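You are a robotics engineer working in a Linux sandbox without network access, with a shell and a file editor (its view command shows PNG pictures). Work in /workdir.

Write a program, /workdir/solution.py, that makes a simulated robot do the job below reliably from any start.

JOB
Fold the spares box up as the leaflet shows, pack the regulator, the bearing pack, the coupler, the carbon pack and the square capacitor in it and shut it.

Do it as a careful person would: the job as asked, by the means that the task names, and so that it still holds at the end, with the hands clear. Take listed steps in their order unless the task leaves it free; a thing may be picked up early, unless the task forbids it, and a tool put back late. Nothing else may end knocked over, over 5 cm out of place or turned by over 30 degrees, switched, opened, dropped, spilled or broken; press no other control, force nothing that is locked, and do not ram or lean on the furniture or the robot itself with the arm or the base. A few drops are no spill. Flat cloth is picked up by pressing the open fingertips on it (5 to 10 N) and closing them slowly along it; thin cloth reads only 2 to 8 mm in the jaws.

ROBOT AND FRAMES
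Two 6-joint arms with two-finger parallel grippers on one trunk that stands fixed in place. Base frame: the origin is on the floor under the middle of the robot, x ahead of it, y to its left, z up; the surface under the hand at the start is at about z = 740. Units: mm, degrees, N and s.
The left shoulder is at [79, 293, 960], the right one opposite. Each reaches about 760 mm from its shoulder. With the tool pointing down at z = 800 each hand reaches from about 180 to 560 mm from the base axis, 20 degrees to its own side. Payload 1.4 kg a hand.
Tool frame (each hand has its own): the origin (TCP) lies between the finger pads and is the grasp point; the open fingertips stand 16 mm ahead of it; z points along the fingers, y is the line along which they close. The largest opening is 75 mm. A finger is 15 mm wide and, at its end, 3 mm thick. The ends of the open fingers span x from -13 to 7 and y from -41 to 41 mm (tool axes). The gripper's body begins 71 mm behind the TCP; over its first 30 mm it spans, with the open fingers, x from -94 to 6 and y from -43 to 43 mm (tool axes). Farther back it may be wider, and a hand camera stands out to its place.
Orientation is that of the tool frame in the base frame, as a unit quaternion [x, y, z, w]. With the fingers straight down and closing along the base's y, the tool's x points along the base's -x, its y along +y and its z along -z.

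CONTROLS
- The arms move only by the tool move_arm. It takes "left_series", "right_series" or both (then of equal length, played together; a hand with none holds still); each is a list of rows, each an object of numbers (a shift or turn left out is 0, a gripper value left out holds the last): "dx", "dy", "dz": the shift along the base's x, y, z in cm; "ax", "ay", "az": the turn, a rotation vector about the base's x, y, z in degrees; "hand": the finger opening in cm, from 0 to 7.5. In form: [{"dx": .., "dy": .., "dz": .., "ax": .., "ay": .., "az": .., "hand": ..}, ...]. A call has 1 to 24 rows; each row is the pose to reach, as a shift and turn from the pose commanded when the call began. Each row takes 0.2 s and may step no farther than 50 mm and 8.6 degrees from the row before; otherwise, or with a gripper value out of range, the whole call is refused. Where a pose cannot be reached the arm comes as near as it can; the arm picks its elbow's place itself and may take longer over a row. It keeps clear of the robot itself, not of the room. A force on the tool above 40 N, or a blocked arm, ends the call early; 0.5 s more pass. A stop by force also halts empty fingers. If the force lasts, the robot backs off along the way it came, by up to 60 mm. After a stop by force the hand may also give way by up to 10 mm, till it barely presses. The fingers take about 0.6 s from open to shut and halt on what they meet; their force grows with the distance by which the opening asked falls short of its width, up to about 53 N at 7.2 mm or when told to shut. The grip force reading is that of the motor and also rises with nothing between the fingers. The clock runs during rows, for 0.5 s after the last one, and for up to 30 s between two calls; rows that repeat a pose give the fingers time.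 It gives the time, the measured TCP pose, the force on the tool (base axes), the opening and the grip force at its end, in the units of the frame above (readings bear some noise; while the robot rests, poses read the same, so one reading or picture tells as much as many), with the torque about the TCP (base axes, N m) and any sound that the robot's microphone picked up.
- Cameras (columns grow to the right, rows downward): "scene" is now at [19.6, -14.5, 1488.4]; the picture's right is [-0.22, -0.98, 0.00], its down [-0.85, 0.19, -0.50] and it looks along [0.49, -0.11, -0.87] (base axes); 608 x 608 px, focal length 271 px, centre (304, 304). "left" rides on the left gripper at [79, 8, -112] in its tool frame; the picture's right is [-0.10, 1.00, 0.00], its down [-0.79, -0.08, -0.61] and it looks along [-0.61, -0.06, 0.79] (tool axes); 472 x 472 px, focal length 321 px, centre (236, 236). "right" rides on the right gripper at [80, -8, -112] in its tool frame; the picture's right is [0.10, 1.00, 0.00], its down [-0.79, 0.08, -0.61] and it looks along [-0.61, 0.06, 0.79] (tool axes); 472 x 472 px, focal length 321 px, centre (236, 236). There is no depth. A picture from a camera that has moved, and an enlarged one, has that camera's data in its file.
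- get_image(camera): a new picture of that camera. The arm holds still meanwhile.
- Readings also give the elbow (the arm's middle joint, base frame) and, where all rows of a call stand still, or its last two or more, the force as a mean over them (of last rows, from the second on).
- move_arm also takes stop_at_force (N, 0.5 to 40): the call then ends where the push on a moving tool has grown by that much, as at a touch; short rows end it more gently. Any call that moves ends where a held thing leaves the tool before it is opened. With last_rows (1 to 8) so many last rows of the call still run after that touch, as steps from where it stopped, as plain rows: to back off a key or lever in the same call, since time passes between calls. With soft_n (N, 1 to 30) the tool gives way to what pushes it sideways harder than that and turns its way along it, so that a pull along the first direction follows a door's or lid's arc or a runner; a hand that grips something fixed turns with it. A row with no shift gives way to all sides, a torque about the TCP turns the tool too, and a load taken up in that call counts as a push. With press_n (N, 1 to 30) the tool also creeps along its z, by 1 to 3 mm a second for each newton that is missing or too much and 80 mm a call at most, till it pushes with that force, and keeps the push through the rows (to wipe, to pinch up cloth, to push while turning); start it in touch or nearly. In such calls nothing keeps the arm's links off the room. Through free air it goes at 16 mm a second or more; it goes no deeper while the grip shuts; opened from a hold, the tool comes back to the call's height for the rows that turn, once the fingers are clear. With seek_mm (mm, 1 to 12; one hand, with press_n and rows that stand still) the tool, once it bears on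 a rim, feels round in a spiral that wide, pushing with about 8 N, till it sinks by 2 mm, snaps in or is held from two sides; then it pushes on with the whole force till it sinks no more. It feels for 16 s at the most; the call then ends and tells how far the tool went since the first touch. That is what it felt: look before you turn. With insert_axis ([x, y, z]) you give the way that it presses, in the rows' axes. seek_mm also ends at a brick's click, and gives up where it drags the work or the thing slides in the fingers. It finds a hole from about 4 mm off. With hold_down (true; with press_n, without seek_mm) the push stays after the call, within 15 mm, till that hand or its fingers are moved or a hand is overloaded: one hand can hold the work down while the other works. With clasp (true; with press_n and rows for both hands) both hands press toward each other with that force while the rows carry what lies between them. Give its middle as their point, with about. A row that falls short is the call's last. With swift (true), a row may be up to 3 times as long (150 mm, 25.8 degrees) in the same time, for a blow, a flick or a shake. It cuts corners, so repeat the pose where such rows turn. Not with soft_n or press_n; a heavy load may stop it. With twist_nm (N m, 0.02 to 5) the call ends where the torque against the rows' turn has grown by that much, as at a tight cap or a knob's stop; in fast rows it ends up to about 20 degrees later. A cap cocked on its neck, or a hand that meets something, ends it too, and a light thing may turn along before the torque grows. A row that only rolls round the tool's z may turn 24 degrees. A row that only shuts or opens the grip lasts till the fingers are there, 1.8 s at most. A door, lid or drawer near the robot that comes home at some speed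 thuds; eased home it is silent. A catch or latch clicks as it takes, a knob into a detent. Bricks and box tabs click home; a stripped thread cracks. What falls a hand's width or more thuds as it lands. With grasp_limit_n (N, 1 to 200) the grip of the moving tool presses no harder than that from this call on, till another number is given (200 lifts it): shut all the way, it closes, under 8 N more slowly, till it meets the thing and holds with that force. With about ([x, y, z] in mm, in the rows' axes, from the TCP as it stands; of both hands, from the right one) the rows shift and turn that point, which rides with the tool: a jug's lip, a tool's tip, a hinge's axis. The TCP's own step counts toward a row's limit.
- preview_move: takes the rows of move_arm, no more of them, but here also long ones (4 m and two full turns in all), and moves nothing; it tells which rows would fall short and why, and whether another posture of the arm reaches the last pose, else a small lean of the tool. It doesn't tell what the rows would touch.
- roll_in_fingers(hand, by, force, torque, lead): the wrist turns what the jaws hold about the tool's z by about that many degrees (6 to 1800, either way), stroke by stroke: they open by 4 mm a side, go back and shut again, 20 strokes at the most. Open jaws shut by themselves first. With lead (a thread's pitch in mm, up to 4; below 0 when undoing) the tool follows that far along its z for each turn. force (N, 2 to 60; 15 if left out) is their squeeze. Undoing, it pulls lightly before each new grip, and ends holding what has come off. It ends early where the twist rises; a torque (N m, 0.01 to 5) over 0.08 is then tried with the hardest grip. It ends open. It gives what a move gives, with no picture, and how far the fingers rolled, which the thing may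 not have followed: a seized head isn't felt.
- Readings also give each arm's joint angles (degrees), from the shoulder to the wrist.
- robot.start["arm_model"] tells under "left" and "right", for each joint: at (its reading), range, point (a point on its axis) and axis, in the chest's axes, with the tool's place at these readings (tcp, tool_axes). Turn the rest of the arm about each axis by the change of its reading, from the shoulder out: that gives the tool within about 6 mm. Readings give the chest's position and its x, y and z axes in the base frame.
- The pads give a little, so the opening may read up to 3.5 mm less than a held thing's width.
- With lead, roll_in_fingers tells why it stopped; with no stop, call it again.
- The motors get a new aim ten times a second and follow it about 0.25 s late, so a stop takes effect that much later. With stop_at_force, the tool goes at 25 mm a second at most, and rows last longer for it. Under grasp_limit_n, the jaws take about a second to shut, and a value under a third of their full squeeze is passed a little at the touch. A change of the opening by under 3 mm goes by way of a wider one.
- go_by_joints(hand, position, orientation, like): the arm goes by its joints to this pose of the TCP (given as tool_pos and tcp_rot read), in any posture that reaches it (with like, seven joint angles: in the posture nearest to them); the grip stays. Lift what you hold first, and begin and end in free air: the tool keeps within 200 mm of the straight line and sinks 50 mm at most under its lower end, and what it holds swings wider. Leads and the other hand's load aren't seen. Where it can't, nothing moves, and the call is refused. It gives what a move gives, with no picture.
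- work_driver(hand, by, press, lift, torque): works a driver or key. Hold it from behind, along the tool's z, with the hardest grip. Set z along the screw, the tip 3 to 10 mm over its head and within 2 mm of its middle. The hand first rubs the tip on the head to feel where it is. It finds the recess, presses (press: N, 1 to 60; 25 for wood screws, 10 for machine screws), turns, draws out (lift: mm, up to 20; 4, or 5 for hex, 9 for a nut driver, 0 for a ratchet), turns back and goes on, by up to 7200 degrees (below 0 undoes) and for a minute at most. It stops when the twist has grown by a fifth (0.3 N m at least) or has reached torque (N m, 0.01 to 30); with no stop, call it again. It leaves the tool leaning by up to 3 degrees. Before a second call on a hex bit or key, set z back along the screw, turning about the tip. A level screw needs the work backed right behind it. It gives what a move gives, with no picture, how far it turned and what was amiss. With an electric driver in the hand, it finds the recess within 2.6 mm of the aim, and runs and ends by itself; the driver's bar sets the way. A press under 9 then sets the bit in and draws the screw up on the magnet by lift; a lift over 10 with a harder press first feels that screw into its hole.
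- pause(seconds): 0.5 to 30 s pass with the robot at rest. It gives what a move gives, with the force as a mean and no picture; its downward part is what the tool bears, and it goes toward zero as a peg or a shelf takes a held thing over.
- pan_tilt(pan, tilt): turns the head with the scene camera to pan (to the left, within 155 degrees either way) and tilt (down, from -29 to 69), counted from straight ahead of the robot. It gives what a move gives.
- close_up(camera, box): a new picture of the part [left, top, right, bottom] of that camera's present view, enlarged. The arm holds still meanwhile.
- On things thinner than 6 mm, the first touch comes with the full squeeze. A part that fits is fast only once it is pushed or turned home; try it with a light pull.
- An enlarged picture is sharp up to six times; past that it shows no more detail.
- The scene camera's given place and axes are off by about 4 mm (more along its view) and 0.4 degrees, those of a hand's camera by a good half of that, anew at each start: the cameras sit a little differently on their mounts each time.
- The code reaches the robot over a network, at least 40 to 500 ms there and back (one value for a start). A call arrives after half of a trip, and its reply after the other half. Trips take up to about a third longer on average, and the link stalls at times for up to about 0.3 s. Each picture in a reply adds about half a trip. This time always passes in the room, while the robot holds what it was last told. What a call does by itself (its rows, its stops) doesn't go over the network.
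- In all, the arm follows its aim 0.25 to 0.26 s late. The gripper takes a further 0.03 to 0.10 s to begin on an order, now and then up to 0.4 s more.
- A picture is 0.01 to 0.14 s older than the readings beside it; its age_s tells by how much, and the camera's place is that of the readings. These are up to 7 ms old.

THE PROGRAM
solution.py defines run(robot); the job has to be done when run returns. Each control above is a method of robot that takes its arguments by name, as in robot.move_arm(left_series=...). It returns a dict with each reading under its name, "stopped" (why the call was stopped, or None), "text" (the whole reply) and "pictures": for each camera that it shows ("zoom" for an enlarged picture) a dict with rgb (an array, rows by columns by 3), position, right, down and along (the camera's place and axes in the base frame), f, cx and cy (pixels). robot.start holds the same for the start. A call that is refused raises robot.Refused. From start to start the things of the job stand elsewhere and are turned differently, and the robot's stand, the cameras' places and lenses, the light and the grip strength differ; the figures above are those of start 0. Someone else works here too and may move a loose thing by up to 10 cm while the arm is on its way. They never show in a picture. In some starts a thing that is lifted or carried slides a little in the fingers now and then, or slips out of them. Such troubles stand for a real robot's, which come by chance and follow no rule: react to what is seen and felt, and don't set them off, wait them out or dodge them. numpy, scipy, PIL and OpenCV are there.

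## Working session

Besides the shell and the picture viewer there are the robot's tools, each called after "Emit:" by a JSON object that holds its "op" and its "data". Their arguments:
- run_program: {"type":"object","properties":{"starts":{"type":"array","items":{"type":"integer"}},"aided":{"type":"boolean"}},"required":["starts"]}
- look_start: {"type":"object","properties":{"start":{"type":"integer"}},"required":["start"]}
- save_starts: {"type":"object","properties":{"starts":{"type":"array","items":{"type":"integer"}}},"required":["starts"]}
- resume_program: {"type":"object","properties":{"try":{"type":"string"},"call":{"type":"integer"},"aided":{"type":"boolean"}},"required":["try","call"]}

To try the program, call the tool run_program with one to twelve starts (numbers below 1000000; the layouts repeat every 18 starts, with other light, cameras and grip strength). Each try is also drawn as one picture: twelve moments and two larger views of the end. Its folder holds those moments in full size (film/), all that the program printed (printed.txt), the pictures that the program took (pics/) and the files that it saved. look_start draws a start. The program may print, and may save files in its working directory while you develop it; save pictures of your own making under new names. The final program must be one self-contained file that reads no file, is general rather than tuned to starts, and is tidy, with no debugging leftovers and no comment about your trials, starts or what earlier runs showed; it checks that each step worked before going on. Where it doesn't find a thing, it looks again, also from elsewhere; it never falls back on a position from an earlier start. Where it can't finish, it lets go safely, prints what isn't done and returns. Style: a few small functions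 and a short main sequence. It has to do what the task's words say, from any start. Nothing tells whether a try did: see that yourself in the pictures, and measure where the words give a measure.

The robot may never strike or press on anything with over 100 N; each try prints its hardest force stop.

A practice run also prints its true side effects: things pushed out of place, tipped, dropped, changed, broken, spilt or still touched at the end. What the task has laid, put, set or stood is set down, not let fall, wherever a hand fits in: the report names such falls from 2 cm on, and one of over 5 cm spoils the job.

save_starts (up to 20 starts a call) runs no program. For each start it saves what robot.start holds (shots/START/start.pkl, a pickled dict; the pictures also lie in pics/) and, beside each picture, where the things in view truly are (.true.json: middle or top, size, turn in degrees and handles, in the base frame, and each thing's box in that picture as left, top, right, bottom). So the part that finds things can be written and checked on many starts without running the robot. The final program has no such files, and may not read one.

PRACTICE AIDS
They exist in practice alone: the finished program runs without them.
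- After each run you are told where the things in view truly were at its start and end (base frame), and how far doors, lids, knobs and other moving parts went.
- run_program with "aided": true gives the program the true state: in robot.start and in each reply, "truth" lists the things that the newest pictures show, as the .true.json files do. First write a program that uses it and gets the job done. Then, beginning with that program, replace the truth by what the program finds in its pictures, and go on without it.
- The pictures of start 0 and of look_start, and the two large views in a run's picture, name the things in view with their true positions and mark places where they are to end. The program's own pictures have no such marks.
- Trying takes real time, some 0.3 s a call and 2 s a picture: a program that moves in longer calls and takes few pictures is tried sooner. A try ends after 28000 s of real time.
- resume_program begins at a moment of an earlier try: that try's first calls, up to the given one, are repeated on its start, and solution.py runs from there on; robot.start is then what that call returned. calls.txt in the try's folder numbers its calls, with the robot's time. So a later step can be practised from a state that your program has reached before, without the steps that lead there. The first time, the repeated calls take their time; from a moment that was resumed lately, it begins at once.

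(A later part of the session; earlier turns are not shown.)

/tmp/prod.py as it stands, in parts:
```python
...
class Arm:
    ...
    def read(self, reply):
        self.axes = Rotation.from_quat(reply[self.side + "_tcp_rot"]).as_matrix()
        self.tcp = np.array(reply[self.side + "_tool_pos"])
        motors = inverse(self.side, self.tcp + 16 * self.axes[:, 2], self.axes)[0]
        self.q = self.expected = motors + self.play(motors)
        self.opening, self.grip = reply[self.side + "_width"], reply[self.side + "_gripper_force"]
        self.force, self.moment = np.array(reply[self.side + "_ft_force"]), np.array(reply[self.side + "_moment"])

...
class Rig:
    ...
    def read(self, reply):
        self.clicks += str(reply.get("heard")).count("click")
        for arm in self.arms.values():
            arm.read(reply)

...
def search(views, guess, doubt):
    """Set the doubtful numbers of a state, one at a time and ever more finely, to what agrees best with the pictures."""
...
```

Emit:
{"op": "run_program", "data": {"starts": [56,81,86,60,64,67,70,72,73,79,84,80], "aided": true}}

```text
start 56: the program ran to its end; ended at 2552 s after 1120 calls; force stops 1, the hardest at 40 N; side effects: none; picture: runs/100_start56/film.png
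truly, at the start (base frame, mm): spares box middle [343.0, -84.0, 741.0], turned 141.0 degrees; regulator middle [463.0, 138.0, 756.0], turned 114.0 degrees; spares box inside top [342.0, -85.0, 743.0], turned 141.0 degrees; bearing pack middle [611.0, -112.0, 749.0], turned -46.0 degrees; coupler middle [500.0, -18.0, 753.0], turned 96.0 degrees; carbon pack middle [565.0, 58.0, 750.0], turned 173.0 degrees; square capacitor middle [655.0, -41.0, 757.0], turned -104.0 degrees; spares box right front ear middle [321.0, 72.0, 741.0], turned to -0.0 degrees (shut 90.0, open 0.0); spares box back wall middle [277.0, -166.0, 741.0], turned to -0.0 degrees (shut 90.0, open 0.0); spares box right side middle [253.0, -11.0, 741.0], turned to -0.0 degrees (shut 90.0, open 0.0); spares box left back ear middle [368.0, -238.0, 741.0], turned to 0.0 degrees (shut 90.0, open 0.0); spares box wall top middle [427.0, 20.0, 741.0], turned to 0.0 degrees (shut 90.0, open 0.0); spares box inner wall middle [444.0, 41.0, 741.0], turned to 0.0 degrees (shut 90.0, open 0.0); spares box front wall middle [410.0, -1.0, 741.0], turned to -0.0 degrees (shut 90.0, open 0.0); spares box right back ear middle [188.0, -94.0, 741.0], turned to 0.0 degrees (shut 90.0, open 0.0); spares box left side middle [434.0, -156.0, 741.0], turned to 0.0 degrees (shut 90.0, open 0.0)
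truly, at the end (base frame, mm): spares box middle [439.0, -137.0, 741.0], turned 25.0 degrees; regulator middle [379.0, -119.0, 759.0], turned 116.0 degrees; spares box inside top [438.0, -136.0, 743.0], turned 25.0 degrees; bearing pack middle [407.0, -181.0, 752.0], turned 24.0 degrees; coupler middle [430.0, -136.0, 753.0], turned 128.0 degrees; carbon pack middle [490.0, -146.0, 753.0], turned 26.0 degrees; square capacitor middle [462.0, -79.0, 760.0], turned 116.0 degrees; yellow pole coil middle [66.0, -580.0, 755.0], turned -140.0 degrees; red pole coil middle [128.0, -643.0, 755.0], turned -144.0 degrees; leaflet middle [528.0, -445.0, 873.0], turned -121.0 degrees; yellow pole coil middle [191.0, -705.0, 755.0], turned -135.0 degrees
truly, parts that move: spares box right front ear turns from 90 (shut) to 0 (open) degrees: -0 at the start, -10.3 to 162.9 on the way, 89.6 at the end; spares box back wall turns from 90 (shut) to 0 (open) degrees: -0 at the start, -1.7 to 90.5 on the way, 87.5 at the end; spares box right side turns from 90 (shut) to 0 (open) degrees: -0 at the start, -0 to 141.1 on the way, 88.9 at the end; spares box left back ear turns from 90 (shut) to 0 (open) degrees: 0 at the start, -7.1 to 150.3 on the way, 89.4 at the end; spares box wall top turns from 90 (shut) to 0 (open) degrees: 0 at the start, 0 to 109.8 on the way, 83.9 at the end; spares box inner wall turns from 90 (shut) to 0 (open) degrees: 0 at the start, 0 to 110.7 on the way, 95.2 at the end; spares box front wall turns from 90 (shut) to 0 (open) degrees: -0 at the start, -0.1 to 92.1 on the way, 89.4 at the end; spares box right back ear turns from 90 (shut) to 0 (open) degrees: 0 at the start, -10.6 to 152.9 on the way, 89.4 at the end
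DONE cpu 262

start 81: the program ran to its end; ended at 2686 s after 1141 calls; force stops 0; side effects: none; picture: runs/100_start81/film.png
truly, at the start (base frame, mm): spares box middle [270.0, -163.0, 741.0], turned 172.0 degrees; regulator middle [673.0, -111.0, 756.0], turned -20.0 degrees; spares box inside top [269.0, -165.0, 743.0], turned 172.0 degrees; bearing pack middle [558.0, -21.0, 749.0], turned 1.0 degrees; coupler middle [499.0, -57.0, 750.0], turned 131.0 degrees; carbon pack middle [686.0, 62.0, 750.0], turned -29.0 degrees; square capacitor middle [516.0, 206.0, 757.0], turned 76.0 degrees; spares box inner wall middle [293.0, -5.0, 741.0], turned to 0.0 degrees (shut 90.0, open 0.0); spares box wall top middle [289.0, -31.0, 741.0], turned to -0.0 degrees (shut 90.0, open 0.0); spares box left side middle [384.0, -180.0, 741.0], turned to 0.0 degrees (shut 90.0, open 0.0); spares box front wall middle [285.0, -59.0, 741.0], turned to -0.0 degrees (shut 90.0, open 0.0); spares box back wall middle [254.0, -268.0, 741.0], turned to -0.0 degrees (shut 90.0, open 0.0); spares box left back ear middle [369.0, -284.0, 741.0], turned to 0.0 degrees (shut 90.0, open 0.0); spares box left front ear middle [399.0, -74.0, 741.0], turned to -0.0 degrees (shut 90.0, open 0.0); spares box lid middle [240.0, -367.0, 741.0], turned to 0.0 degrees (shut 90.0, open 0.0); spares box left lid wing middle [344.0, -386.0, 741.0], turned to 0.0 degrees (shut 90.0, open 0.0)
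truly, at the end (base frame, mm): spares box middle [420.0, 0.0, 741.0], turned 165.0 degrees; carbon pack middle [385.0, 41.0, 753.0], turned -14.0 degrees; yellow pole coil middle [101.0, -545.0, 755.0], turned -140.0 degrees; red pole coil middle [164.0, -607.0, 755.0], turned -144.0 degrees; yellow pole coil middle [226.0, -669.0, 755.0], turned -135.0 degrees; blue pole coil middle [46.0, -600.0, 755.0], turned -129.0 degrees; red pole coil middle [108.0, -662.0, 755.0], turned -127.0 degrees; spares box wall top middle [441.0, 76.0, 790.0], turned to 82.7 degrees (shut 90.0, open 0.0); spares box front wall middle [442.0, 79.0, 766.0], turned to 89.4 degrees (shut 90.0, open 0.0); spares box right side middle [332.0, 25.0, 766.0], turned to 90.2 degrees (shut 90.0, open 0.0); spares box inner wall middle [440.0, 72.0, 767.0], turned to 96.4 degrees (shut 90.0, open 0.0); leaflet middle [541.0, -368.0, 873.0], turned -129.0 degrees; spares box right lid wing middle [338.0, 19.0, 769.0], turned to 98.8 degrees (shut 90.0, open 0.0)
truly, parts that move: spares box inner wall turns from 90 (shut) to 0 (open) degrees: 0 at the start, 0 to 109.8 on the way, 96.4 at the end; spares box wall top turns from 90 (shut) to 0 (open) degrees: -0 at the start, -0.1 to 105.5 on the way, 82.7 at the end; spares box left side turns from 90 (shut) to 0 (open) degrees: 0 at the start, 0 to 139.3 on the way, 89.7 at the end; spares box front wall turns from 90 (shut) to 0 (open) degrees: -0 at the start, -0.1 to 92.2 on the way, 89.4 at the end; spares box back wall turns from 90 (shut) to 0 (open) degrees: -0 at the start, -1.8 to 90.5 on the way, 87.5 at the end; spares box left back ear turns from 90 (shut) to 0 (open) degrees: 0 at the start, -6.9 to 154 on the way, 89.4 at the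 end; spares box left front ear turns from 90 (shut) to 0 (open) degrees: -0 at the start, -6.7 to 151.7 on the way, 89.6 at the end; spares box lid turns from 90 (shut) to 0 (open) degrees: 0 at the start, -4.5 to 93.8 on the way, 93.8 at the end
DONE cpu 311

start 86: the program ran to its end; ended at 2478 s after 1134 calls; force stops 0; side effects: none; picture: runs/100_start86/film.png
truly, at the start (base frame, mm): spares box middle [300.0, -248.0, 741.0], turned 145.0 degrees; regulator middle [441.0, 86.0, 756.0], turned 101.0 degrees; spares box inside top [299.0, -250.0, 743.0], turned 145.0 degrees; bearing pack middle [506.0, 18.0, 749.0], turned -5.0 degrees; coupler middle [531.0, 113.0, 750.0], turned -92.0 degrees; carbon pack middle [675.0, -10.0, 750.0], turned 106.0 degrees; square capacitor middle [539.0, -152.0, 757.0], turned 40.0 degrees; spares box front wall middle [361.0, -162.0, 741.0], turned to -0.0 degrees (shut 90.0, open 0.0); spares box wall top middle [377.0, -139.0, 741.0], turned to -0.0 degrees (shut 90.0, open 0.0); spares box inner wall middle [392.0, -117.0, 741.0], turned to 0.0 degrees (shut 90.0, open 0.0); spares box left front ear middle [456.0, -227.0, 741.0], turned to -0.0 degrees (shut 90.0, open 0.0); spares box left side middle [394.0, -315.0, 741.0], turned to 0.0 degrees (shut 90.0, open 0.0); spares box right front ear middle [268.0, -94.0, 741.0], turned to -0.0 degrees (shut 90.0, open 0.0); spares box right side middle [205.0, -181.0, 741.0], turned to 0.0 degrees (shut 90.0, open 0.0); spares box back wall middle [239.0, -334.0, 741.0], turned to -0.0 degrees (shut 90.0, open 0.0); spares box left back ear middle [333.0, -401.0, 741.0], turned to 0.0 degrees (shut 90.0, open 0.0)
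truly, at the end (base frame, mm): spares box middle [441.0, -123.0, 741.0], turned 7.0 degrees; carbon pack middle [488.0, -152.0, 753.0], turned 7.0 degrees; square capacitor middle [484.0, -78.0, 760.0], turned 97.0 degrees; yellow pole coil middle [101.0, -616.0, 755.0], turned -140.0 degrees; red pole coil middle [164.0, -678.0, 755.0], turned -144.0 degrees
truly, parts that move: spares box front wall turns from 90 (shut) to 0 (open) degrees: -0 at the start, -0.1 to 90.6 on the way, 89.4 at the end; spares box wall top turns from 90 (shut) to 0 (open) degrees: -0 at the start, -0 to 107.4 on the way, 83.5 at the end; spares box inner wall turns from 90 (shut) to 0 (open) degrees: 0 at the start, 0 to 110.6 on the way, 95.6 at the end; spares box left front ear turns from 90 (shut) to 0 (open) degrees: -0 at the start, -9.1 to 149.2 on the way, 89.6 at the end; spares box left side turns from 90 (shut) to 0 (open) degrees: 0 at the start, 0 to 140.5 on the way, 89.4 at the end; spares box right front ear turns from 90 (shut) to 0 (open) degrees: -0 at the start, -17.1 to 152.1 on the way, 89.6 at the end; spares box right side turns from 90 (shut) to 0 (open) degrees: 0 at the start, 0 to 143.9 on the way, 89.7 at the end; spares box back wall turns from 90 (shut) to 0 (open) degrees: -0 at the start, -1.8 to 90.5 on the way, 87.6 at the end
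DONE cpu 306

start 60: the program ran to its end; ended at 2628 s after 1081 calls; force stops 0; side effects: none; picture: runs/100_start60/film.png
truly, at the start (base frame, mm): spares box middle [312.0, -229.0, 741.0], turned 135.0 degrees; regulator middle [481.0, -77.0, 756.0], turned 26.0 degrees; spares box inside top [311.0, -230.0, 743.0], turned 135.0 degrees; bearing pack middle [446.0, 87.0, 749.0], turned 81.0 degrees; coupler middle [699.0, -25.0, 750.0], turned 36.0 degrees; carbon pack middle [523.0, 21.0, 750.0], turned 45.0 degrees; square capacitor middle [576.0, -109.0, 757.0], turned 165.0 degrees; spares box left side middle [394.0, -310.0, 741.0], turned to 0.0 degrees (shut 90.0, open 0.0); spares box right front ear middle [305.0, -71.0, 741.0], turned to -0.0 degrees (shut 90.0, open 0.0); spares box left back ear middle [320.0, -385.0, 741.0], turned to 0.0 degrees (shut 90.0, open 0.0); spares box back wall middle [238.0, -304.0, 741.0], turned to -0.0 degrees (shut 90.0, open 0.0); spares box left front ear middle [469.0, -233.0, 741.0], turned to -0.0 degrees (shut 90.0, open 0.0); spares box front wall middle [386.0, -153.0, 741.0], turned to -0.0 degrees (shut 90.0, open 0.0); spares box wall top middle [405.0, -134.0, 741.0], turned to -0.0 degrees (shut 90.0, open 0.0); spares box right side middle [229.0, -148.0, 741.0], turned to 0.0 degrees (shut 90.0, open 0.0); spares box left lid wing middle [240.0, -452.0, 741.0], turned to 0.0 degrees (shut 90.0, open 0.0)
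truly, at the end (base frame, mm): spares box middle [410.0, -43.0, 741.0], turned 176.0 degrees; spares box inside top [409.0, -45.0, 743.0], turned 176.0 degrees; carbon pack middle [365.0, 1.0, 753.0], turned -94.0 degrees; yellow pole coil middle [101.0, -616.0, 755.0], turned -140.0 degrees; red pole coil middle [164.0, -678.0, 755.0], turned -144.0 degrees; spares box wall top middle [415.0, 35.0, 790.0], turned to 83.5 degrees (shut 90.0, open 0.0)
truly, parts that move: spares box left side turns from 90 (shut) to 0 (open) degrees: 0 at the start, 0 to 139.3 on the way, 89.8 at the end; spares box right front ear turns from 90 (shut) to 0 (open) degrees: -0 at the start, -16.8 to 156.1 on the way, 89.6 at the end; spares box left back ear turns from 90 (shut) to 0 (open) degrees: 0 at the start, -6.9 to 152.8 on the way, 89.4 at the end; spares box back wall turns from 90 (shut) to 0 (open) degrees: -0 at the start, -1.3 to 90.5 on the way, 87.6 at the end; spares box left front ear turns from 90 (shut) to 0 (open) degrees: -0 at the start, -6.8 to 155.4 on the way, 89.6 at the end; spares box front wall turns from 90 (shut) to 0 (open) degrees: -0 at the start, -0.1 to 90.7 on the way, 89.4 at the end; spares box wall top turns from 90 (shut) to 0 (open) degrees: -0 at the start, -0.1 to 111.9 on the way, 83.5 at the end; spares box right side turns from 90 (shut) to 0 (open) degrees: 0 at the start, 0 to 142.1 on the way, 91.5 at the end
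DONE cpu 250

start 64: the program ran to its end; ended at 2454 s after 1147 calls; force stops 1, the hardest at 40 N; side effects: none; picture: runs/100_start64/film.png
truly, at the start (base frame, mm): spares box middle [331.0, -257.0, 741.0], turned 150.0 degrees; regulator middle [460.0, 14.0, 756.0], turned -110.0 degrees; spares box inside top [330.0, -259.0, 743.0], turned 150.0 degrees; bearing pack middle [515.0, 163.0, 749.0], turned 37.0 degrees; coupler middle [527.0, 77.0, 750.0], turned -37.0 degrees; carbon pack middle [543.0, -181.0, 750.0], turned 49.0 degrees; square capacitor middle [296.0, -30.0, 757.0], turned -84.0 degrees; spares box right side middle [231.0, -199.0, 741.0], turned to 0.0 degrees (shut 90.0, open 0.0); spares box right front ear middle [286.0, -106.0, 741.0], turned to -0.0 degrees (shut 90.0, open 0.0); spares box front wall middle [385.0, -166.0, 741.0], turned to -0.0 degrees (shut 90.0, open 0.0); spares box wall top middle [398.0, -142.0, 741.0], turned to -0.0 degrees (shut 90.0, open 0.0); spares box right back ear middle [178.0, -290.0, 741.0], turned to 0.0 degrees (shut 90.0, open 0.0); spares box inner wall middle [412.0, -119.0, 741.0], turned to 0.0 degrees (shut 90.0, open 0.0); spares box back wall middle [278.0, -349.0, 741.0], turned to -0.0 degrees (shut 90.0, open 0.0); spares box left side middle [431.0, -316.0, 741.0], turned to 0.0 degrees (shut 90.0, open 0.0); spares box left front ear middle [485.0, -223.0, 741.0], turned to -0.0 degrees (shut 90.0, open 0.0)
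truly, at the end (base frame, mm): spares box middle [322.0, -57.0, 741.0], turned -168.0 degrees; yellow pole coil middle [66.0, -580.0, 755.0], turned -140.0 degrees; red pole coil middle [128.0, -643.0, 755.0], turned -144.0 degrees; spares box wall top middle [306.0, 20.0, 790.0], turned to 83.9 degrees (shut 90.0, open 0.0); yellow pole coil middle [190.0, -705.0, 755.0], turned -135.0 degrees
truly, parts that move: spares box right side turns from 90 (shut) to 0 (open) degrees: 0 at the start, 0 to 140.6 on the way, 90.7 at the end; spares box right front ear turns from 90 (shut) to 0 (open) degrees: -0 at the start, -9.3 to 154.7 on the way, 89.6 at the end; spares box front wall turns from 90 (shut) to 0 (open) degrees: -0 at the start, -0.1 to 90.7 on the way, 89.4 at the end; spares box wall top turns from 90 (shut) to 0 (open) degrees: -0 at the start, -0 to 109.8 on the way, 83.9 at the end; spares box right back ear turns from 90 (shut) to 0 (open) degrees: 0 at the start, -9.6 to 164.9 on the way, 90 at the end; spares box inner wall turns from 90 (shut) to 0 (open) degrees: 0 at the start, 0 to 108.9 on the way, 95.2 at the end; spares box back wall turns from 90 (shut) to 0 (open) degrees: -0 at the start, -1.5 to 90.5 on the way, 87.4 at the end; spares box left side turns from 90 (shut) to 0 (open) degrees: 0 at the start, 0 to 143.7 on the way, 89.5 at the end
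DONE cpu 243

start 67: the program ran to its end; ended at 2617 s after 1157 calls; force stops 1, the hardest at 40 N; side effects: none; picture: runs/100_start67/film.png
truly, at the start (base frame, mm): spares box middle [360.0, -249.0, 741.0], turned 106.0 degrees; regulator middle [484.0, 112.0, 756.0], turned -60.0 degrees; spares box inside top [359.0, -250.0, 743.0], turned 106.0 degrees; bearing pack middle [667.0, -133.0, 749.0], turned -138.0 degrees; coupler middle [689.0, -18.0, 750.0], turned -136.0 degrees; carbon pack middle [454.0, 15.0, 750.0], turned -94.0 degrees; square capacitor middle [616.0, -204.0, 757.0], turned 68.0 degrees; spares box back wall middle [259.0, -278.0, 741.0], turned to -0.0 degrees (shut 90.0, open 0.0); spares box right side middle [329.0, -138.0, 741.0], turned to 0.0 degrees (shut 90.0, open 0.0); spares box right back ear middle [228.0, -167.0, 741.0], turned to 0.0 degrees (shut 90.0, open 0.0); spares box left side middle [392.0, -361.0, 741.0], turned to 0.0 degrees (shut 90.0, open 0.0); spares box left back ear middle [290.0, -389.0, 741.0], turned to 0.0 degrees (shut 90.0, open 0.0); spares box front wall middle [462.0, -221.0, 741.0], turned to -0.0 degrees (shut 90.0, open 0.0); spares box lid middle [162.0, -305.0, 741.0], turned to 0.0 degrees (shut 90.0, open 0.0); spares box wall top middle [489.0, -213.0, 741.0], turned to -0.0 degrees (shut 90.0, open 0.0); spares box right front ear middle [433.0, -109.0, 741.0], turned to -0.0 degrees (shut 90.0, open 0.0)
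truly, at the end (base frame, mm): spares box middle [434.0, -119.0, 741.0], turned 16.0 degrees; regulator middle [382.0, -93.0, 759.0], turned -163.0 degrees; spares box inside top [434.0, -118.0, 743.0], turned 16.0 degrees; bearing pack middle [396.0, -159.0, 752.0], turned 106.0 degrees; coupler middle [435.0, -112.0, 753.0], turned -86.0 degrees; carbon pack middle [487.0, -137.0, 753.0], turned -74.0 degrees; square capacitor middle [469.0, -73.0, 760.0], turned -165.0 degrees; yellow pole coil middle [101.0, -616.0, 755.0], turned -140.0 degrees; red pole coil middle [164.0, -678.0, 755.0], turned -144.0 degrees
truly, parts that move: spares box back wall turns from 90 (shut) to 0 (open) degrees: -0 at the start, -1.8 to 90.5 on the way, 88.5 at the end; spares box right side turns from 90 (shut) to 0 (open) degrees: 0 at the start, 0 to 138.7 on the way, 89 at the end; spares box right back ear turns from 90 (shut) to 0 (open) degrees: 0 at the start, -8.8 to 155.6 on the way, 89.5 at the end; spares box left side turns from 90 (shut) to 0 (open) degrees: 0 at the start, 0 to 138 on the way, 89.6 at the end; spares box left back ear turns from 90 (shut) to 0 (open) degrees: 0 at the start, -7.2 to 149.3 on the way, 89.5 at the end; spares box front wall turns from 90 (shut) to 0 (open) degrees: -0 at the start, -0.1 to 91.6 on the way, 89.4 at the end; spares box lid turns from 90 (shut) to 0 (open) degrees: 0 at the start, -2.4 to 94 on the way, 94 at the end; spares box wall top turns from 90 (shut) to 0 (open) degrees: -0 at the start, -0.1 to 108.6 on the way, 84.3 at the end
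DONE cpu 326

start 70: the program ran to its end; ended at 2684 s after 1140 calls; force stops 1, the hardest at 40 N; side effects: none; picture: runs/100_start70/film.png
truly, at the start (base frame, mm): spares box middle [369.0, -113.0, 741.0], turned 104.0 degrees; regulator middle [482.0, 88.0, 756.0], turned 113.0 degrees; spares box inside top [367.0, -113.0, 743.0], turned 104.0 degrees; bearing pack middle [609.0, 59.0, 749.0], turned 83.0 degrees; coupler middle [647.0, -115.0, 750.0], turned 22.0 degrees; carbon pack middle [581.0, 200.0, 750.0], turned 9.0 degrees; square capacitor middle [693.0, 4.0, 757.0], turned 114.0 degrees; spares box left side middle [397.0, -225.0, 741.0], turned to 0.0 degrees (shut 90.0, open 0.0); spares box back wall middle [266.0, -139.0, 741.0], turned to -0.0 degrees (shut 90.0, open 0.0); spares box left back ear middle [295.0, -251.0, 741.0], turned to 0.0 degrees (shut 90.0, open 0.0); spares box front wall middle [471.0, -87.0, 741.0], turned to -0.0 degrees (shut 90.0, open 0.0); spares box left front ear middle [501.0, -199.0, 741.0], turned to -0.0 degrees (shut 90.0, open 0.0); spares box wall top middle [498.0, -80.0, 741.0], turned to -0.0 degrees (shut 90.0, open 0.0); spares box right side middle [340.0, -1.0, 741.0], turned to 0.0 degrees (shut 90.0, open 0.0); spares box right back ear middle [238.0, -27.0, 741.0], turned to 0.0 degrees (shut 90.0, open 0.0); spares box inner wall middle [524.0, -74.0, 741.0], turned to -0.0 degrees (shut 90.0, open 0.0)
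truly, at the end (base frame, mm): spares box middle [342.0, -120.0, 741.0], turned 14.0 degrees; regulator middle [290.0, -93.0, 759.0], turned -75.0 degrees; spares box inside top [341.0, -118.0, 743.0], turned 14.0 degrees; bearing pack middle [308.0, -163.0, 752.0], turned 14.0 degrees; coupler middle [342.0, -123.0, 753.0], turned 95.0 degrees; carbon pack middle [396.0, -142.0, 753.0], turned -75.0 degrees; square capacitor middle [378.0, -63.0, 760.0], turned 105.0 degrees; yellow pole coil middle [172.0, -545.0, 755.0], turned -140.0 degrees; red pole coil middle [234.0, -607.0, 755.0], turned -144.0 degrees; blue pole coil middle [117.0, -600.0, 755.0], turned -129.0 degrees; red pole coil middle [179.0, -662.0, 755.0], turned -127.0 degrees; yellow pole coil middle [296.0, -669.0, 755.0], turned -135.0 degrees; spares box left front ear middle [301.0, -212.0, 766.0], turned to 89.6 degrees (shut 90.0, open 0.0); spares box wall top middle [361.0, -196.0, 790.0], turned to 81.5 degrees (shut 90.0, open 0.0)
truly, parts that move: spares box left side turns from 90 (shut) to 0 (open) degrees: 0 at the start, 0 to 145.5 on the way, 89.7 at the end; spares box back wall turns from 90 (shut) to 0 (open) degrees: -0 at the start, -1.7 to 90.5 on the way, 87.6 at the end; spares box left back ear turns from 90 (shut) to 0 (open) degrees: 0 at the start, -22 to 149.2 on the way, 89.4 at the end; spares box front wall turns from 90 (shut) to 0 (open) degrees: -0 at the start, -0.1 to 90.5 on the way, 89.5 at the end; spares box left front ear turns from 90 (shut) to 0 (open) degrees: -0 at the start, -21.8 to 152.3 on the way, 89.6 at the end; spares box wall top turns from 90 (shut) to 0 (open) degrees: -0 at the start, -0 to 108.9 on the way, 81.5 at the end; spares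 box right side turns from 90 (shut) to 0 (open) degrees: 0 at the start, 0 to 145.3 on the way, 90.4 at the end; spares box right back ear turns from 90 (shut) to 0 (open) degrees: 0 at the start, -20.6 to 154.6 on the way, 89.5 at the end
DONE cpu 271

start 72: the program ran to its end; ended at 2412 s after 1097 calls; force stops 1, the hardest at 40 N; side effects: none; picture: runs/100_start72/film.png
truly, at the start (base frame, mm): spares box middle [326.0, -203.0, 741.0], turned 117.0 degrees; regulator middle [687.0, -154.0, 756.0], turned 138.0 degrees; spares box inside top [325.0, -204.0, 743.0], turned 117.0 degrees; bearing pack middle [620.0, 15.0, 749.0], turned 155.0 degrees; coupler middle [550.0, 172.0, 750.0], turned -149.0 degrees; carbon pack middle [649.0, 89.0, 750.0], turned 154.0 degrees; square capacitor middle [391.0, 28.0, 757.0], turned -9.0 degrees; spares box right side middle [275.0, -99.0, 741.0], turned to 0.0 degrees (shut 90.0, open 0.0); spares box right front ear middle [371.0, -51.0, 741.0], turned to -0.0 degrees (shut 90.0, open 0.0); spares box front wall middle [421.0, -156.0, 741.0], turned to -0.0 degrees (shut 90.0, open 0.0); spares box right back ear middle [181.0, -146.0, 741.0], turned to 0.0 degrees (shut 90.0, open 0.0); spares box back wall middle [232.0, -250.0, 741.0], turned to -0.0 degrees (shut 90.0, open 0.0); spares box wall top middle [445.0, -143.0, 741.0], turned to -0.0 degrees (shut 90.0, open 0.0); spares box inner wall middle [469.0, -131.0, 741.0], turned to 0.0 degrees (shut 90.0, open 0.0); spares box left side middle [378.0, -306.0, 741.0], turned to 0.0 degrees (shut 90.0, open 0.0); spares box left front ear middle [474.0, -258.0, 741.0], turned to -0.0 degrees (shut 90.0, open 0.0)
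truly, at the end (base frame, mm): spares box middle [482.0, -96.0, 741.0], turned 26.0 degrees; regulator middle [424.0, -75.0, 759.0], turned -154.0 degrees; spares box inside top [481.0, -94.0, 743.0], turned 26.0 degrees; bearing pack middle [453.0, -144.0, 752.0], turned 117.0 degrees; coupler middle [479.0, -86.0, 753.0], turned 97.0 degrees; carbon pack middle [536.0, -101.0, 753.0], turned 117.0 degrees; square capacitor middle [504.0, -32.0, 760.0], turned -64.0 degrees; yellow pole coil middle [137.0, -580.0, 755.0], turned -140.0 degrees; red pole coil middle [199.0, -643.0, 755.0], turned -144.0 degrees; blue pole coil middle [82.0, -635.0, 755.0], turned -129.0 degrees; leaflet middle [553.0, -475.0, 873.0], turned -119.0 degrees; red pole coil middle [144.0, -698.0, 755.0], turned -127.0 degrees; yellow pole coil middle [261.0, -705.0, 755.0], turned -135.0 degrees
truly, parts that move: spares box right side turns from 90 (shut) to 0 (open) degrees: 0 at the start, 0 to 138.9 on the way, 88.9 at the end; spares box right front ear turns from 90 (shut) to 0 (open) degrees: -0 at the start, -9.1 to 155.5 on the way, 89.6 at the end; spares box front wall turns from 90 (shut) to 0 (open) degrees: -0 at the start, -0.1 to 91.3 on the way, 89.4 at the end; spares box right back ear turns from 90 (shut) to 0 (open) degrees: 0 at the start, -9.1 to 152.8 on the way, 89.4 at the end; spares box back wall turns from 90 (shut) to 0 (open) degrees: -0 at the start, -1.8 to 90.5 on the way, 87.6 at the end; spares box wall top turns from 90 (shut) to 0 (open) degrees: -0 at the start, -0.1 to 108.7 on the way, 83.9 at the end; spares box inner wall turns from 90 (shut) to 0 (open) degrees: 0 at the start, -0.1 to 103.3 on the way, 95.2 at the end; spares box left side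 turns from 90 (shut) to 0 (open) degrees: 0 at the start, 0 to 136.8 on the way, 89.8 at the end
DONE cpu 254

start 73: the program ran to its end; ended at 2377 s after 1068 calls; force stops 2, the hardest at 40 N; side effects: none; picture: runs/100_start73/film.png
truly, at the start (base frame, mm): spares box middle [404.0, 148.0, 741.0], turned -156.0 degrees; regulator middle [249.0, 387.0, 756.0], turned 84.0 degrees; spares box inside top [404.0, 147.0, 743.0], turned -156.0 degrees; bearing pack middle [390.0, 407.0, 749.0], turned 67.0 degrees; coupler middle [367.0, 589.0, 750.0], turned -158.0 degrees; carbon pack middle [457.0, 584.0, 750.0], turned -24.0 degrees; square capacitor middle [427.0, 492.0, 757.0], turned -147.0 degrees; spares box right side middle [298.0, 101.0, 741.0], turned to 0.0 degrees (shut 90.0, open 0.0); spares box right back ear middle [342.0, 5.0, 741.0], turned to 0.0 degrees (shut 90.0, open 0.0); spares box inner wall middle [338.0, 294.0, 741.0], turned to 0.0 degrees (shut 90.0, open 0.0); spares box wall top middle [349.0, 270.0, 741.0], turned to -0.0 degrees (shut 90.0, open 0.0); spares box front wall middle [360.0, 245.0, 741.0], turned to -0.0 degrees (shut 90.0, open 0.0); spares box right front ear middle [254.0, 199.0, 741.0], turned to -0.0 degrees (shut 90.0, open 0.0); spares box right lid wing middle [393.0, -86.0, 741.0], turned to 0.0 degrees (shut 90.0, open 0.0); spares box back wall middle [447.0, 52.0, 741.0], turned to -0.0 degrees (shut 90.0, open 0.0); spares box left front ear middle [465.0, 293.0, 741.0], turned to -0.0 degrees (shut 90.0, open 0.0)
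truly, at the end (base frame, mm): spares box middle [405.0, 164.0, 741.0], turned 163.0 degrees; carbon pack middle [367.0, 208.0, 753.0], turned -108.0 degrees; yellow pole coil middle [507.0, -264.0, 755.0], turned -95.0 degrees; blue pole coil middle [507.0, -342.0, 755.0], turned -84.0 degrees; spares box wall top middle [428.0, 239.0, 790.0], turned to 82.5 degrees (shut 90.0, open 0.0)
truly, parts that move: spares box right side turns from 90 (shut) to 0 (open) degrees: 0 at the start, 0 to 142 on the way, 90.5 at the end; spares box right back ear turns from 90 (shut) to 0 (open) degrees: 0 at the start, -16.5 to 161.1 on the way, 89.5 at the end; spares box inner wall turns from 90 (shut) to 0 (open) degrees: 0 at the start, -0.1 to 110.7 on the way, 96.6 at the end; spares box wall top turns from 90 (shut) to 0 (open) degrees: -0 at the start, -0.1 to 105.3 on the way, 82.5 at the end; spares box front wall turns from 90 (shut) to 0 (open) degrees: -0 at the start, -0.1 to 91.3 on the way, 89.5 at the end; spares box right front ear turns from 90 (shut) to 0 (open) degrees: -0 at the start, -16.5 to 160.3 on the way, 89.6 at the end; spares box right lid wing turns from 90 (shut) to 0 (open) degrees: 0 at the start, 0 to 165.3 on the way, 98.7 at the end; spares box back wall turns from 90 (shut) to 0 (open) degrees: -0 at the start, -1.7 to 90.5 on the way, 87.5 at the end
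DONE cpu 207

start 79: the program ran to its end; ended at 2951 s after 1215 calls; force stops 1, the hardest at 40 N; side effects: none; picture: runs/100_start79/film.png
truly, at the start (base frame, mm): spares box middle [286.0, -194.0, 741.0], turned 116.0 degrees; regulator middle [587.0, -215.0, 756.0], turned 161.0 degrees; spares box inside top [285.0, -195.0, 743.0], turned 116.0 degrees; bearing pack middle [478.0, 105.0, 749.0], turned -82.0 degrees; coupler middle [533.0, 18.0, 750.0], turned -125.0 degrees; carbon pack middle [401.0, 28.0, 750.0], turned 179.0 degrees; square capacitor middle [338.0, 58.0, 757.0], turned 3.0 degrees; spares box right front ear middle [332.0, -43.0, 741.0], turned to -0.0 degrees (shut 90.0, open 0.0); spares box front wall middle [381.0, -147.0, 741.0], turned to -0.0 degrees (shut 90.0, open 0.0); spares box right side middle [235.0, -90.0, 741.0], turned to 0.0 degrees (shut 90.0, open 0.0); spares box wall top middle [406.0, -135.0, 741.0], turned to -0.0 degrees (shut 90.0, open 0.0); spares box back wall middle [191.0, -240.0, 741.0], turned to -0.0 degrees (shut 90.0, open 0.0); spares box inner wall middle [430.0, -123.0, 741.0], turned to 0.0 degrees (shut 90.0, open 0.0); spares box left side middle [337.0, -298.0, 741.0], turned to 0.0 degrees (shut 90.0, open 0.0); spares box left front ear middle [433.0, -250.0, 741.0], turned to -0.0 degrees (shut 90.0, open 0.0); spares box left back ear middle [242.0, -344.0, 741.0], turned to 0.0 degrees (shut 90.0, open 0.0)
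truly, at the end (base frame, mm): spares box middle [422.0, -144.0, 741.0], turned 7.0 degrees; carbon pack middle [469.0, -171.0, 753.0], turned 96.0 degrees; square capacitor middle [461.0, -99.0, 760.0], turned -81.0 degrees; leaflet middle [417.0, -461.0, 873.0], turned -140.0 degrees; yellow pole coil middle [31.0, -616.0, 755.0], turned -140.0 degrees; red pole coil middle [93.0, -678.0, 755.0], turned -144.0 degrees
truly, parts that move: spares box right front ear turns from 90 (shut) to 0 (open) degrees: -0 at the start, -6.3 to 163.8 on the way, 89.6 at the end; spares box front wall turns from 90 (shut) to 0 (open) degrees: -0 at the start, -0.1 to 91.7 on the way, 89.5 at the end; spares box right side turns from 90 (shut) to 0 (open) degrees: 0 at the start, 0 to 137.6 on the way, 91.4 at the end; spares box wall top turns from 90 (shut) to 0 (open) degrees: -0 at the start, -0.1 to 110.1 on the way, 82.8 at the end; spares box back wall turns from 90 (shut) to 0 (open) degrees: -0 at the start, -1.6 to 90.5 on the way, 87.6 at the end; spares box inner wall turns from 90 (shut) to 0 (open) degrees: 0 at the start, -0.1 to 111 on the way, 96.3 at the end; spares box left side turns from 90 (shut) to 0 (open) degrees: 0 at the start, 0 to 138.9 on the way, 89.5 at the end; spares box left front ear turns from 90 (shut) to 0 (open) degrees: -0 at the start, -5.6 to 148.3 on the way, 89.6 at the end
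DONE cpu 340

start 84: the program ran to its end; ended at 2590 s after 1161 calls; force stops 0; side effects: none; picture: runs/100_start84/film.png
truly, at the start (base frame, mm): spares box middle [421.0, -156.0, 741.0], turned 153.0 degrees; regulator middle [669.0, -109.0, 756.0], turned -48.0 degrees; spares box inside top [420.0, -157.0, 743.0], turned 153.0 degrees; bearing pack middle [592.0, 174.0, 749.0], turned 11.0 degrees; coupler middle [712.0, -67.0, 750.0], turned 134.0 degrees; carbon pack middle [556.0, 54.0, 750.0], turned 9.0 degrees; square capacitor middle [629.0, 18.0, 757.0], turned -178.0 degrees; spares box back wall middle [373.0, -250.0, 741.0], turned to -0.0 degrees (shut 90.0, open 0.0); spares box right back ear middle [270.0, -197.0, 741.0], turned to 0.0 degrees (shut 90.0, open 0.0); spares box right side middle [318.0, -103.0, 741.0], turned to 0.0 degrees (shut 90.0, open 0.0); spares box lid middle [327.0, -339.0, 741.0], turned to 0.0 degrees (shut 90.0, open 0.0); spares box right front ear middle [367.0, -8.0, 741.0], turned to -0.0 degrees (shut 90.0, open 0.0); spares box right lid wing middle [232.0, -294.0, 741.0], turned to 0.0 degrees (shut 90.0, open 0.0); spares box left back ear middle [476.0, -302.0, 741.0], turned to 0.0 degrees (shut 90.0, open 0.0); spares box left side middle [524.0, -209.0, 741.0], turned to 0.0 degrees (shut 90.0, open 0.0); spares box front wall middle [469.0, -62.0, 741.0], turned to -0.0 degrees (shut 90.0, open 0.0)
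truly, at the end (base frame, mm): spares box middle [458.0, -76.0, 741.0], turned 156.0 degrees; carbon pack middle [428.0, -25.0, 753.0], turned -24.0 degrees; yellow pole coil middle [207.0, -580.0, 755.0], turned -140.0 degrees; blue pole coil middle [152.0, -635.0, 755.0], turned -129.0 degrees; red pole coil middle [270.0, -643.0, 755.0], turned -144.0 degrees; red pole coil middle [214.0, -698.0, 755.0], turned -127.0 degrees
truly, parts that move: spares box back wall turns from 90 (shut) to 0 (open) degrees: -0 at the start, -1.9 to 90.5 on the way, 88 at the end; spares box right back ear turns from 90 (shut) to 0 (open) degrees: 0 at the start, -20.5 to 153 on the way, 89.5 at the end; spares box right side turns from 90 (shut) to 0 (open) degrees: 0 at the start, 0 to 143.5 on the way, 89.8 at the end; spares box lid turns from 90 (shut) to 0 (open) degrees: 0 at the start, -1.7 to 94.4 on the way, 94.4 at the end; spares box right front ear turns from 90 (shut) to 0 (open) degrees: -0 at the start, -20.5 to 155.1 on the way, 89.6 at the end; spares box right lid wing turns from 90 (shut) to 0 (open) degrees: 0 at the start, 0 to 158.9 on the way, 94.1 at the end; spares box left back ear turns from 90 (shut) to 0 (open) degrees: 0 at the start, -18.2 to 152.8 on the way, 89.4 at the end; spares box left side turns from 90 (shut) to 0 (open) degrees: 0 at the start, 0 to 144.2 on the way, 89.6 at the end
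DONE cpu 291

start 80: the program ran to its end; ended at 2343 s after 1066 calls; force stops 1, the hardest at 40 N; side effects: none; picture: runs/100_start80/film.png
truly, at the start (base frame, mm): spares box middle [359.0, -240.0, 741.0], turned 143.0 degrees; regulator middle [460.0, 32.0, 756.0], turned -64.0 degrees; spares box inside top [358.0, -242.0, 743.0], turned 143.0 degrees; bearing pack middle [530.0, -60.0, 749.0], turned 123.0 degrees; coupler middle [645.0, -119.0, 750.0], turned -136.0 degrees; carbon pack middle [618.0, 67.0, 750.0], turned 40.0 degrees; square capacitor middle [667.0, -9.0, 757.0], turned 34.0 degrees; spares box back wall middle [296.0, -325.0, 741.0], turned to -0.0 degrees (shut 90.0, open 0.0); spares box right front ear middle [330.0, -85.0, 741.0], turned to -0.0 degrees (shut 90.0, open 0.0); spares box right side middle [266.0, -171.0, 741.0], turned to 0.0 degrees (shut 90.0, open 0.0); spares box right back ear middle [203.0, -255.0, 741.0], turned to 0.0 degrees (shut 90.0, open 0.0); spares box front wall middle [422.0, -155.0, 741.0], turned to -0.0 degrees (shut 90.0, open 0.0); spares box left side middle [452.0, -309.0, 741.0], turned to 0.0 degrees (shut 90.0, open 0.0); spares box left back ear middle [388.0, -394.0, 741.0], turned to 0.0 degrees (shut 90.0, open 0.0); spares box lid middle [235.0, -405.0, 741.0], turned to 0.0 degrees (shut 90.0, open 0.0); spares box wall top middle [438.0, -133.0, 741.0], turned to -0.0 degrees (shut 90.0, open 0.0)
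truly, at the end (base frame, mm): spares box middle [485.0, -37.0, 741.0], turned 157.0 degrees; carbon pack middle [462.0, 12.0, 753.0], turned -25.0 degrees; yellow pole coil middle [172.0, -616.0, 755.0], turned -140.0 degrees; red pole coil middle [234.0, -678.0, 755.0], turned -144.0 degrees; blue pole coil middle [117.0, -671.0, 755.0], turned -129.0 degrees; leaflet middle [551.0, -478.0, 873.0], turned -130.0 degrees
truly, parts that move: spares box back wall turns from 90 (shut) to 0 (open) degrees: -0 at the start, -1.7 to 90.5 on the way, 88.9 at the end; spares box right front ear turns from 90 (shut) to 0 (open) degrees: -0 at the start, -6.2 to 157.3 on the way, 89.6 at the end; spares box right side turns from 90 (shut) to 0 (open) degrees: 0 at the start, 0 to 138.4 on the way, 89.5 at the end; spares box right back ear turns from 90 (shut) to 0 (open) degrees: 0 at the start, -6.2 to 151.6 on the way, 89.5 at the end; spares box front wall turns from 90 (shut) to 0 (open) degrees: -0 at the start, -0.1 to 90.8 on the way, 89.4 at the end; spares box left side turns from 90 (shut) to 0 (open) degrees: 0 at the start, 0 to 143.6 on the way, 89.5 at the end; spares box left back ear turns from 90 (shut) to 0 (open) degrees: 0 at the start, -16.7 to 155.8 on the way, 89.5 at the end; spares box lid turns from 90 (shut) to 0 (open) degrees: 0 at the start, -3.6 to 93.5 on the way, 93.5 at the end
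DONE cpu 222
```

```bash
cd /workdir; python3 - <<'E'
import json,glob,numpy as np,re
for r in sorted(glob.glob('/workdir/runs/100_start*')):
    box=None; P={}; stops=[]
    for l in open(r+'/log.jsonl'):
        d=json.loads(l); T={t['name']:t for t in d.get('truth',[])}; box=T.get('spares box',box)
        if 'force on' in (d.get('stopped') or ''): stops.append(d['n'])
        for n in('regulator','bearing pack','coupler','carbon pack','square capacitor'):
            if n in T and box:
                v=np.subtract(T[n]['centre'],box['centre']); z=complex(*v[:2])*np.exp(-1j*np.radians(box['yaw'])); P[n]='%d,%d,%d'%(z.real,z.imag,v[2])
    txt=open(r+'/dbg.txt').read(); S=[(int(a),b) for a,b in re.findall(r'== \[(\d+)\] (\w+)',txt)]
    print(r[-2:],*[P[k] for k in sorted(P)],re.search(r' l:\d+ lf:\d+',txt)[0],[[b for a,b in S if a<=n][-1:] for n in stops],re.findall(r'not in the jaws|not under|has moved|was stopped|out of reach|no room|ATTEMPT|not where|REFUSED',txt))
E
cat tools/prod.py; cat src/lid.py
```

```text
56 -47,-26,11 42,-29,12 -7,4,12 -46,41,18 45,42,19  l:95 lf:85 [['roll_wall']] ['not in the jaws']
60 -42,-38,11 47,-40,12 5,0,12 -39,29,18 48,47,19  l:95 lf:85 [] []
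64 -47,-43,11 47,-29,12 4,0,12 -46,30,18 46,42,19  l:92 lf:87 [['roll_wall']] ['not in the jaws']
67 -47,-27,11 45,-31,12 2,6,12 -42,39,18 46,34,19  l:94 lf:86 [['roll_wall']] ['was stopped', 'not in the jaws']
70 -43,-33,11 47,-34,12 0,-2,12 -43,38,18 48,46,19  l:95 lf:85 [['roll_wall']] ['has moved', 'not in the jaws']
72 -47,-30,11 46,-28,12 1,10,12 -42,44,18 47,47,19  l:95 lf:85 [['roll_wall']] []
73 -44,-32,11 49,-30,12 1,6,12 -40,40,18 52,39,19  l:94 lf:85 [['roll_wall'], ['roll_wall']] []
79 -47,-30,11 43,-32,12 2,8,12 -43,44,18 44,39,19  l:95 lf:85 [['raise_side']] ['not in the jaws']
80 -45,-28,11 40,-36,12 13,5,12 -43,38,18 51,35,19  l:94 lf:86 [['roll_wall']] []
81 -42,-29,11 44,-30,12 4,3,12 -45,42,18 51,37,19  l:94 lf:86 [] ['not in the jaws']
84 -38,-29,11 48,-34,12 5,11,12 -42,45,18 50,39,19  l:94 lf:85 [] ['not in the jaws']
86 -43,-27,11 43,-34,12 3,1,12 -44,38,18 48,39,19  l:95 lf:85 [] ['not in the jaws']
# build the final solution.py (no debugging)
import re,sys
s=''.join(open(f'/workdir/src/{n}.py').read() for n in 'k box rig see plan survey fold push swing lid pack main'.split())
s=re.sub(r'(?m)^ +\[?(tell|note|show|stage|judge)\(.*\n','',s)
open(sys.argv[1] if len(sys.argv)>1 else '/workdir/solution.py','w').write(s)


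def clamp_path(state, side, **how):
    """Take the tray by its double front wall, lean out of the lid's way with one fingertip left as a stop, and leave."""
    at = stance(state, "front wall", **how)
    return ([at((-3, 90), 0, 40), at((-3, 31), 0, 40), at((-3, 31), 0, 0)],
            [at((2, 32), 0, 28, 1), at((3, 38), 16, 40, 1), at((3, 40), 32, 40, 1, (-1, 0)), at((3, 40), 42, 24, 1, (-1.5, 0))],
            [at((12, 50), 42, 24, 1), at((52, 68), 30, 24, 1), at((52, 150), 0, 24, 1)])


BENT = 25


def lid_path(state, side, **how):
    """Shut fingers come from behind the lid, raise the back wall by it, and bring it over. A bent lid is pushed at its foot."""
    at, walls, bend = stance(state, "back wall", **how), np.linspace(state[ANGLE["back wall"]], 90, 6), min(50, state[ANGLE["lid"]])

    def behind(wall, lid, short, gap=3):
        lean = np.interp(wall + lid, (35, 83, 120, 148), (42, 26, 26, 44))
        face = max(wall + lid, 98 - lean)
        tip = polar(48, wall) + polar(153, wall + lid) - polar(short, face) + polar(gap, face - 90)
        push = polar(np.interp(short, (78, 130), (1.7, 4)), face + 90)
        return at(tip + polar(max(0, 6 - tip[1]) * 1.2, 90 - lean), lean, 0, force=push)
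    if bend > BENT:
        up, over = [(wall, bend + 3, 130) for wall in walls], [(90, 54, 110), (90, 58, 78)]
    else:
        up = [(wall, 2 * i, 32) for i, wall in enumerate(walls)] + [(90, 20, 46)]
        over = [(90, 32, 63), (90, 43, 78), (90, 51, 78), (90, 58, 78)]
    start = behind(*np.add(up[0], (0, -2, 0)), gap=14)
    return ([raised(drawn_back(start, 45), 60), drawn_back(start, 45), drawn_back(start, 0)],
            [behind(*pose) for pose in up], [behind(*pose) for pose in over])


def backing_path(state, side, lean, whole=False, **how):
    """Shut fingers stand on the table behind the box; the whole path also leads there from the lid, and away."""
    at = stance(state, "back wall", **how)
    come = [at((-25, 110), 40, 0), at((30, 85), lean, 0), at((26, 14), lean, 0)]
    stand = [come[-1], at((7, 7), lean, 0), at((7, -1), lean, 0, force=(0, -3)), at((7, -1), lean, 0, force=(0, -16))]
    return (come, stand, [at((18, 6), lean, 0), at((30, 90), lean, 0)]) if whole else (stand[1:],)


def tuck_path(state, side, far=86, **how):
    """One open finger keeps the lid down, the other presses the lid flap in, and together they take it into the box."""
    at = partial(stance(state, "front wall", **how), finger=-1)
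    spot = lambda lid, far: polar(far, 90 - lid) + (-163, 50)
    return ([at((-66, 155), 0, 75), at(spot(65, 107), -2, 75, force=(0, -1))],
            [at(spot(66, far + 10), -3, 70, force=(-1.5, -1)), at(spot(66, far), -3, 62, force=(-3.5, -1)),
             at(spot(73, far), 2, 62, force=(-3.5, -1)), at(spot(80, far), 7, 62, force=(-3.5, -2))],
            [at(spot(81, 86), 7, 75, force=(0, -2)), at(spot(86, 86), 0, 75, force=(0, -6)), at(spot(92, 86), -5, 75, force=(0, -10))],
            [at(spot(88, 86), -5, 75), at((-82, 130), 0, 75)])


LID_PUSHES = dict(along=[0], flip=(0, 180), skew=range(-30, 31, 10))
TUCKS = dict(LID_PUSHES, along=(-40, 0, 40))


def shut_planner(rig):
    """A planner for the four parts that the two hands play in shutting the lid."""
    def planner(state):
        lift = plans(rig, state, lid_path, LID_PUSHES, NAMES)[0]
        lift = lift._replace(score=min(lift.score, rig.room.inside_edge(panel_frames(state)["floor"][1]) - 105))
        if lift.score < -5:
            return [lift]
        front = [other(lift.side)]
        clamp = plans(rig, state, clamp_path, dict(LID_PUSHES, skew=range(-40, 41, 10)), NAMES, front, swept(lift.side, lift.path(state)[1], 5))[0]
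        beside = swept(lift.side, lift.path(state)[2][-1:], 10)
        tuck = best(plan._replace(score=min(plan.score, ease(rig, plan.side, plan.path(state)[0], beside)))
                    for plan in plans(rig, state, tuck_path, TUCKS, NAMES, front))
        beside = swept(tuck.side, sum(tuck.path(state)[:3], []), 15)
        return lift, clamp, tuck, plans(rig, state, backing_path, dict(TUCKS, lean=(8, 16, 24)), NAMES, [lift.side], beside)[0]
    return planner


def bring_over(rig, lift, clamp):
    """Raise the back wall, unless it stands, and leave the lid ajar under the hand that did it."""
    front, rear = clamp.side, lift.side
    if rig.state[ANGLE["back wall"]] < 75:
        take, lean_out, leave = approach(rig, clamp)
        rig.move(front, take, 12, grip=25, rest=6)
        reach, up, over = approach(rig, lift)
        raising = [(rear, up, 10), (front, lean_out, 8)][::-1 if rig.state[ANGLE["lid"]] > BENT else 1]
        for side, steps, pace in (rear, reach, 15), *raising, (rear, over, 8), (front, leave, 15):
            rig.move(side, steps, pace)
            tell(rig, "lid", side)
    else:
        on_lid = lift.path(rig.state)[2][-1]
        travel(rig, rear, raised(on_lid, 70))
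        rig.move(rear, [on_lid], 8)
        travel(rig, front, clamp.path(rig.state)[2][-1])
    ajar = with_angles(rig.state, {"back wall": 90, "lid": max(55, rig.state[ANGLE["lid"]]), **dict.fromkeys(EARS, 90)})
    if estimate(rig, [hand_view(rig, front), box_view(rig)], [unsettled(rig, ajar, "lid", 10)]) < 0.3:
        raise Trouble("the box is not where it was")


def tuck_in(rig, tuck):
    """Press the lid flap in and lower it, pressing farther each time that it lands on the front wall and holds the hand up."""
    for far in (86, 80, 74):
        lags = []
        for step in tuck.path(rig.state, far=far)[1]:
            rig.move(tuck.side, [step], 6, rest=1)
            lags.append(rig.tool(tuck.side).tip[2] - step.tip[2])
            tell(rig, "tuck", tuck.side)
        if lags[-1] < lags[-2] + 5.5:
            return
    raise Trouble("the lid flap does not go in")


def shut(rig, name):
    lift, clamp, tuck, backing = arrange(rig, shut_planner(rig))
    front, rear = clamp.side, lift.side
    bring_over(rig, lift, clamp)
    rig.move(front, tuck.path(rig.state)[0][:1], 15)
    estimate(rig, [hand_view(rig, front)])
    (_, on_top), _, home, off = tuck.path(rig.state)
    come, (*land, stand), go = backing.path(rig.state, whole=True)
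    rig.move(front, [on_top], 8)
    rig.move(rear, come, 12)
    rig.move(rear, shifted([stand], touch_down(rig, rear, land)), 8)
    tell(rig, "back", rear)
    tuck_in(rig, tuck)
    rig.move(front, home, 5)
    tell(rig, "home", front)
    rig.robot.pause(seconds=10)
    rig.move(rear, go, 12)
    rig.move(front, off, 12)
    return {name: 89, "lid flap": 90}
```

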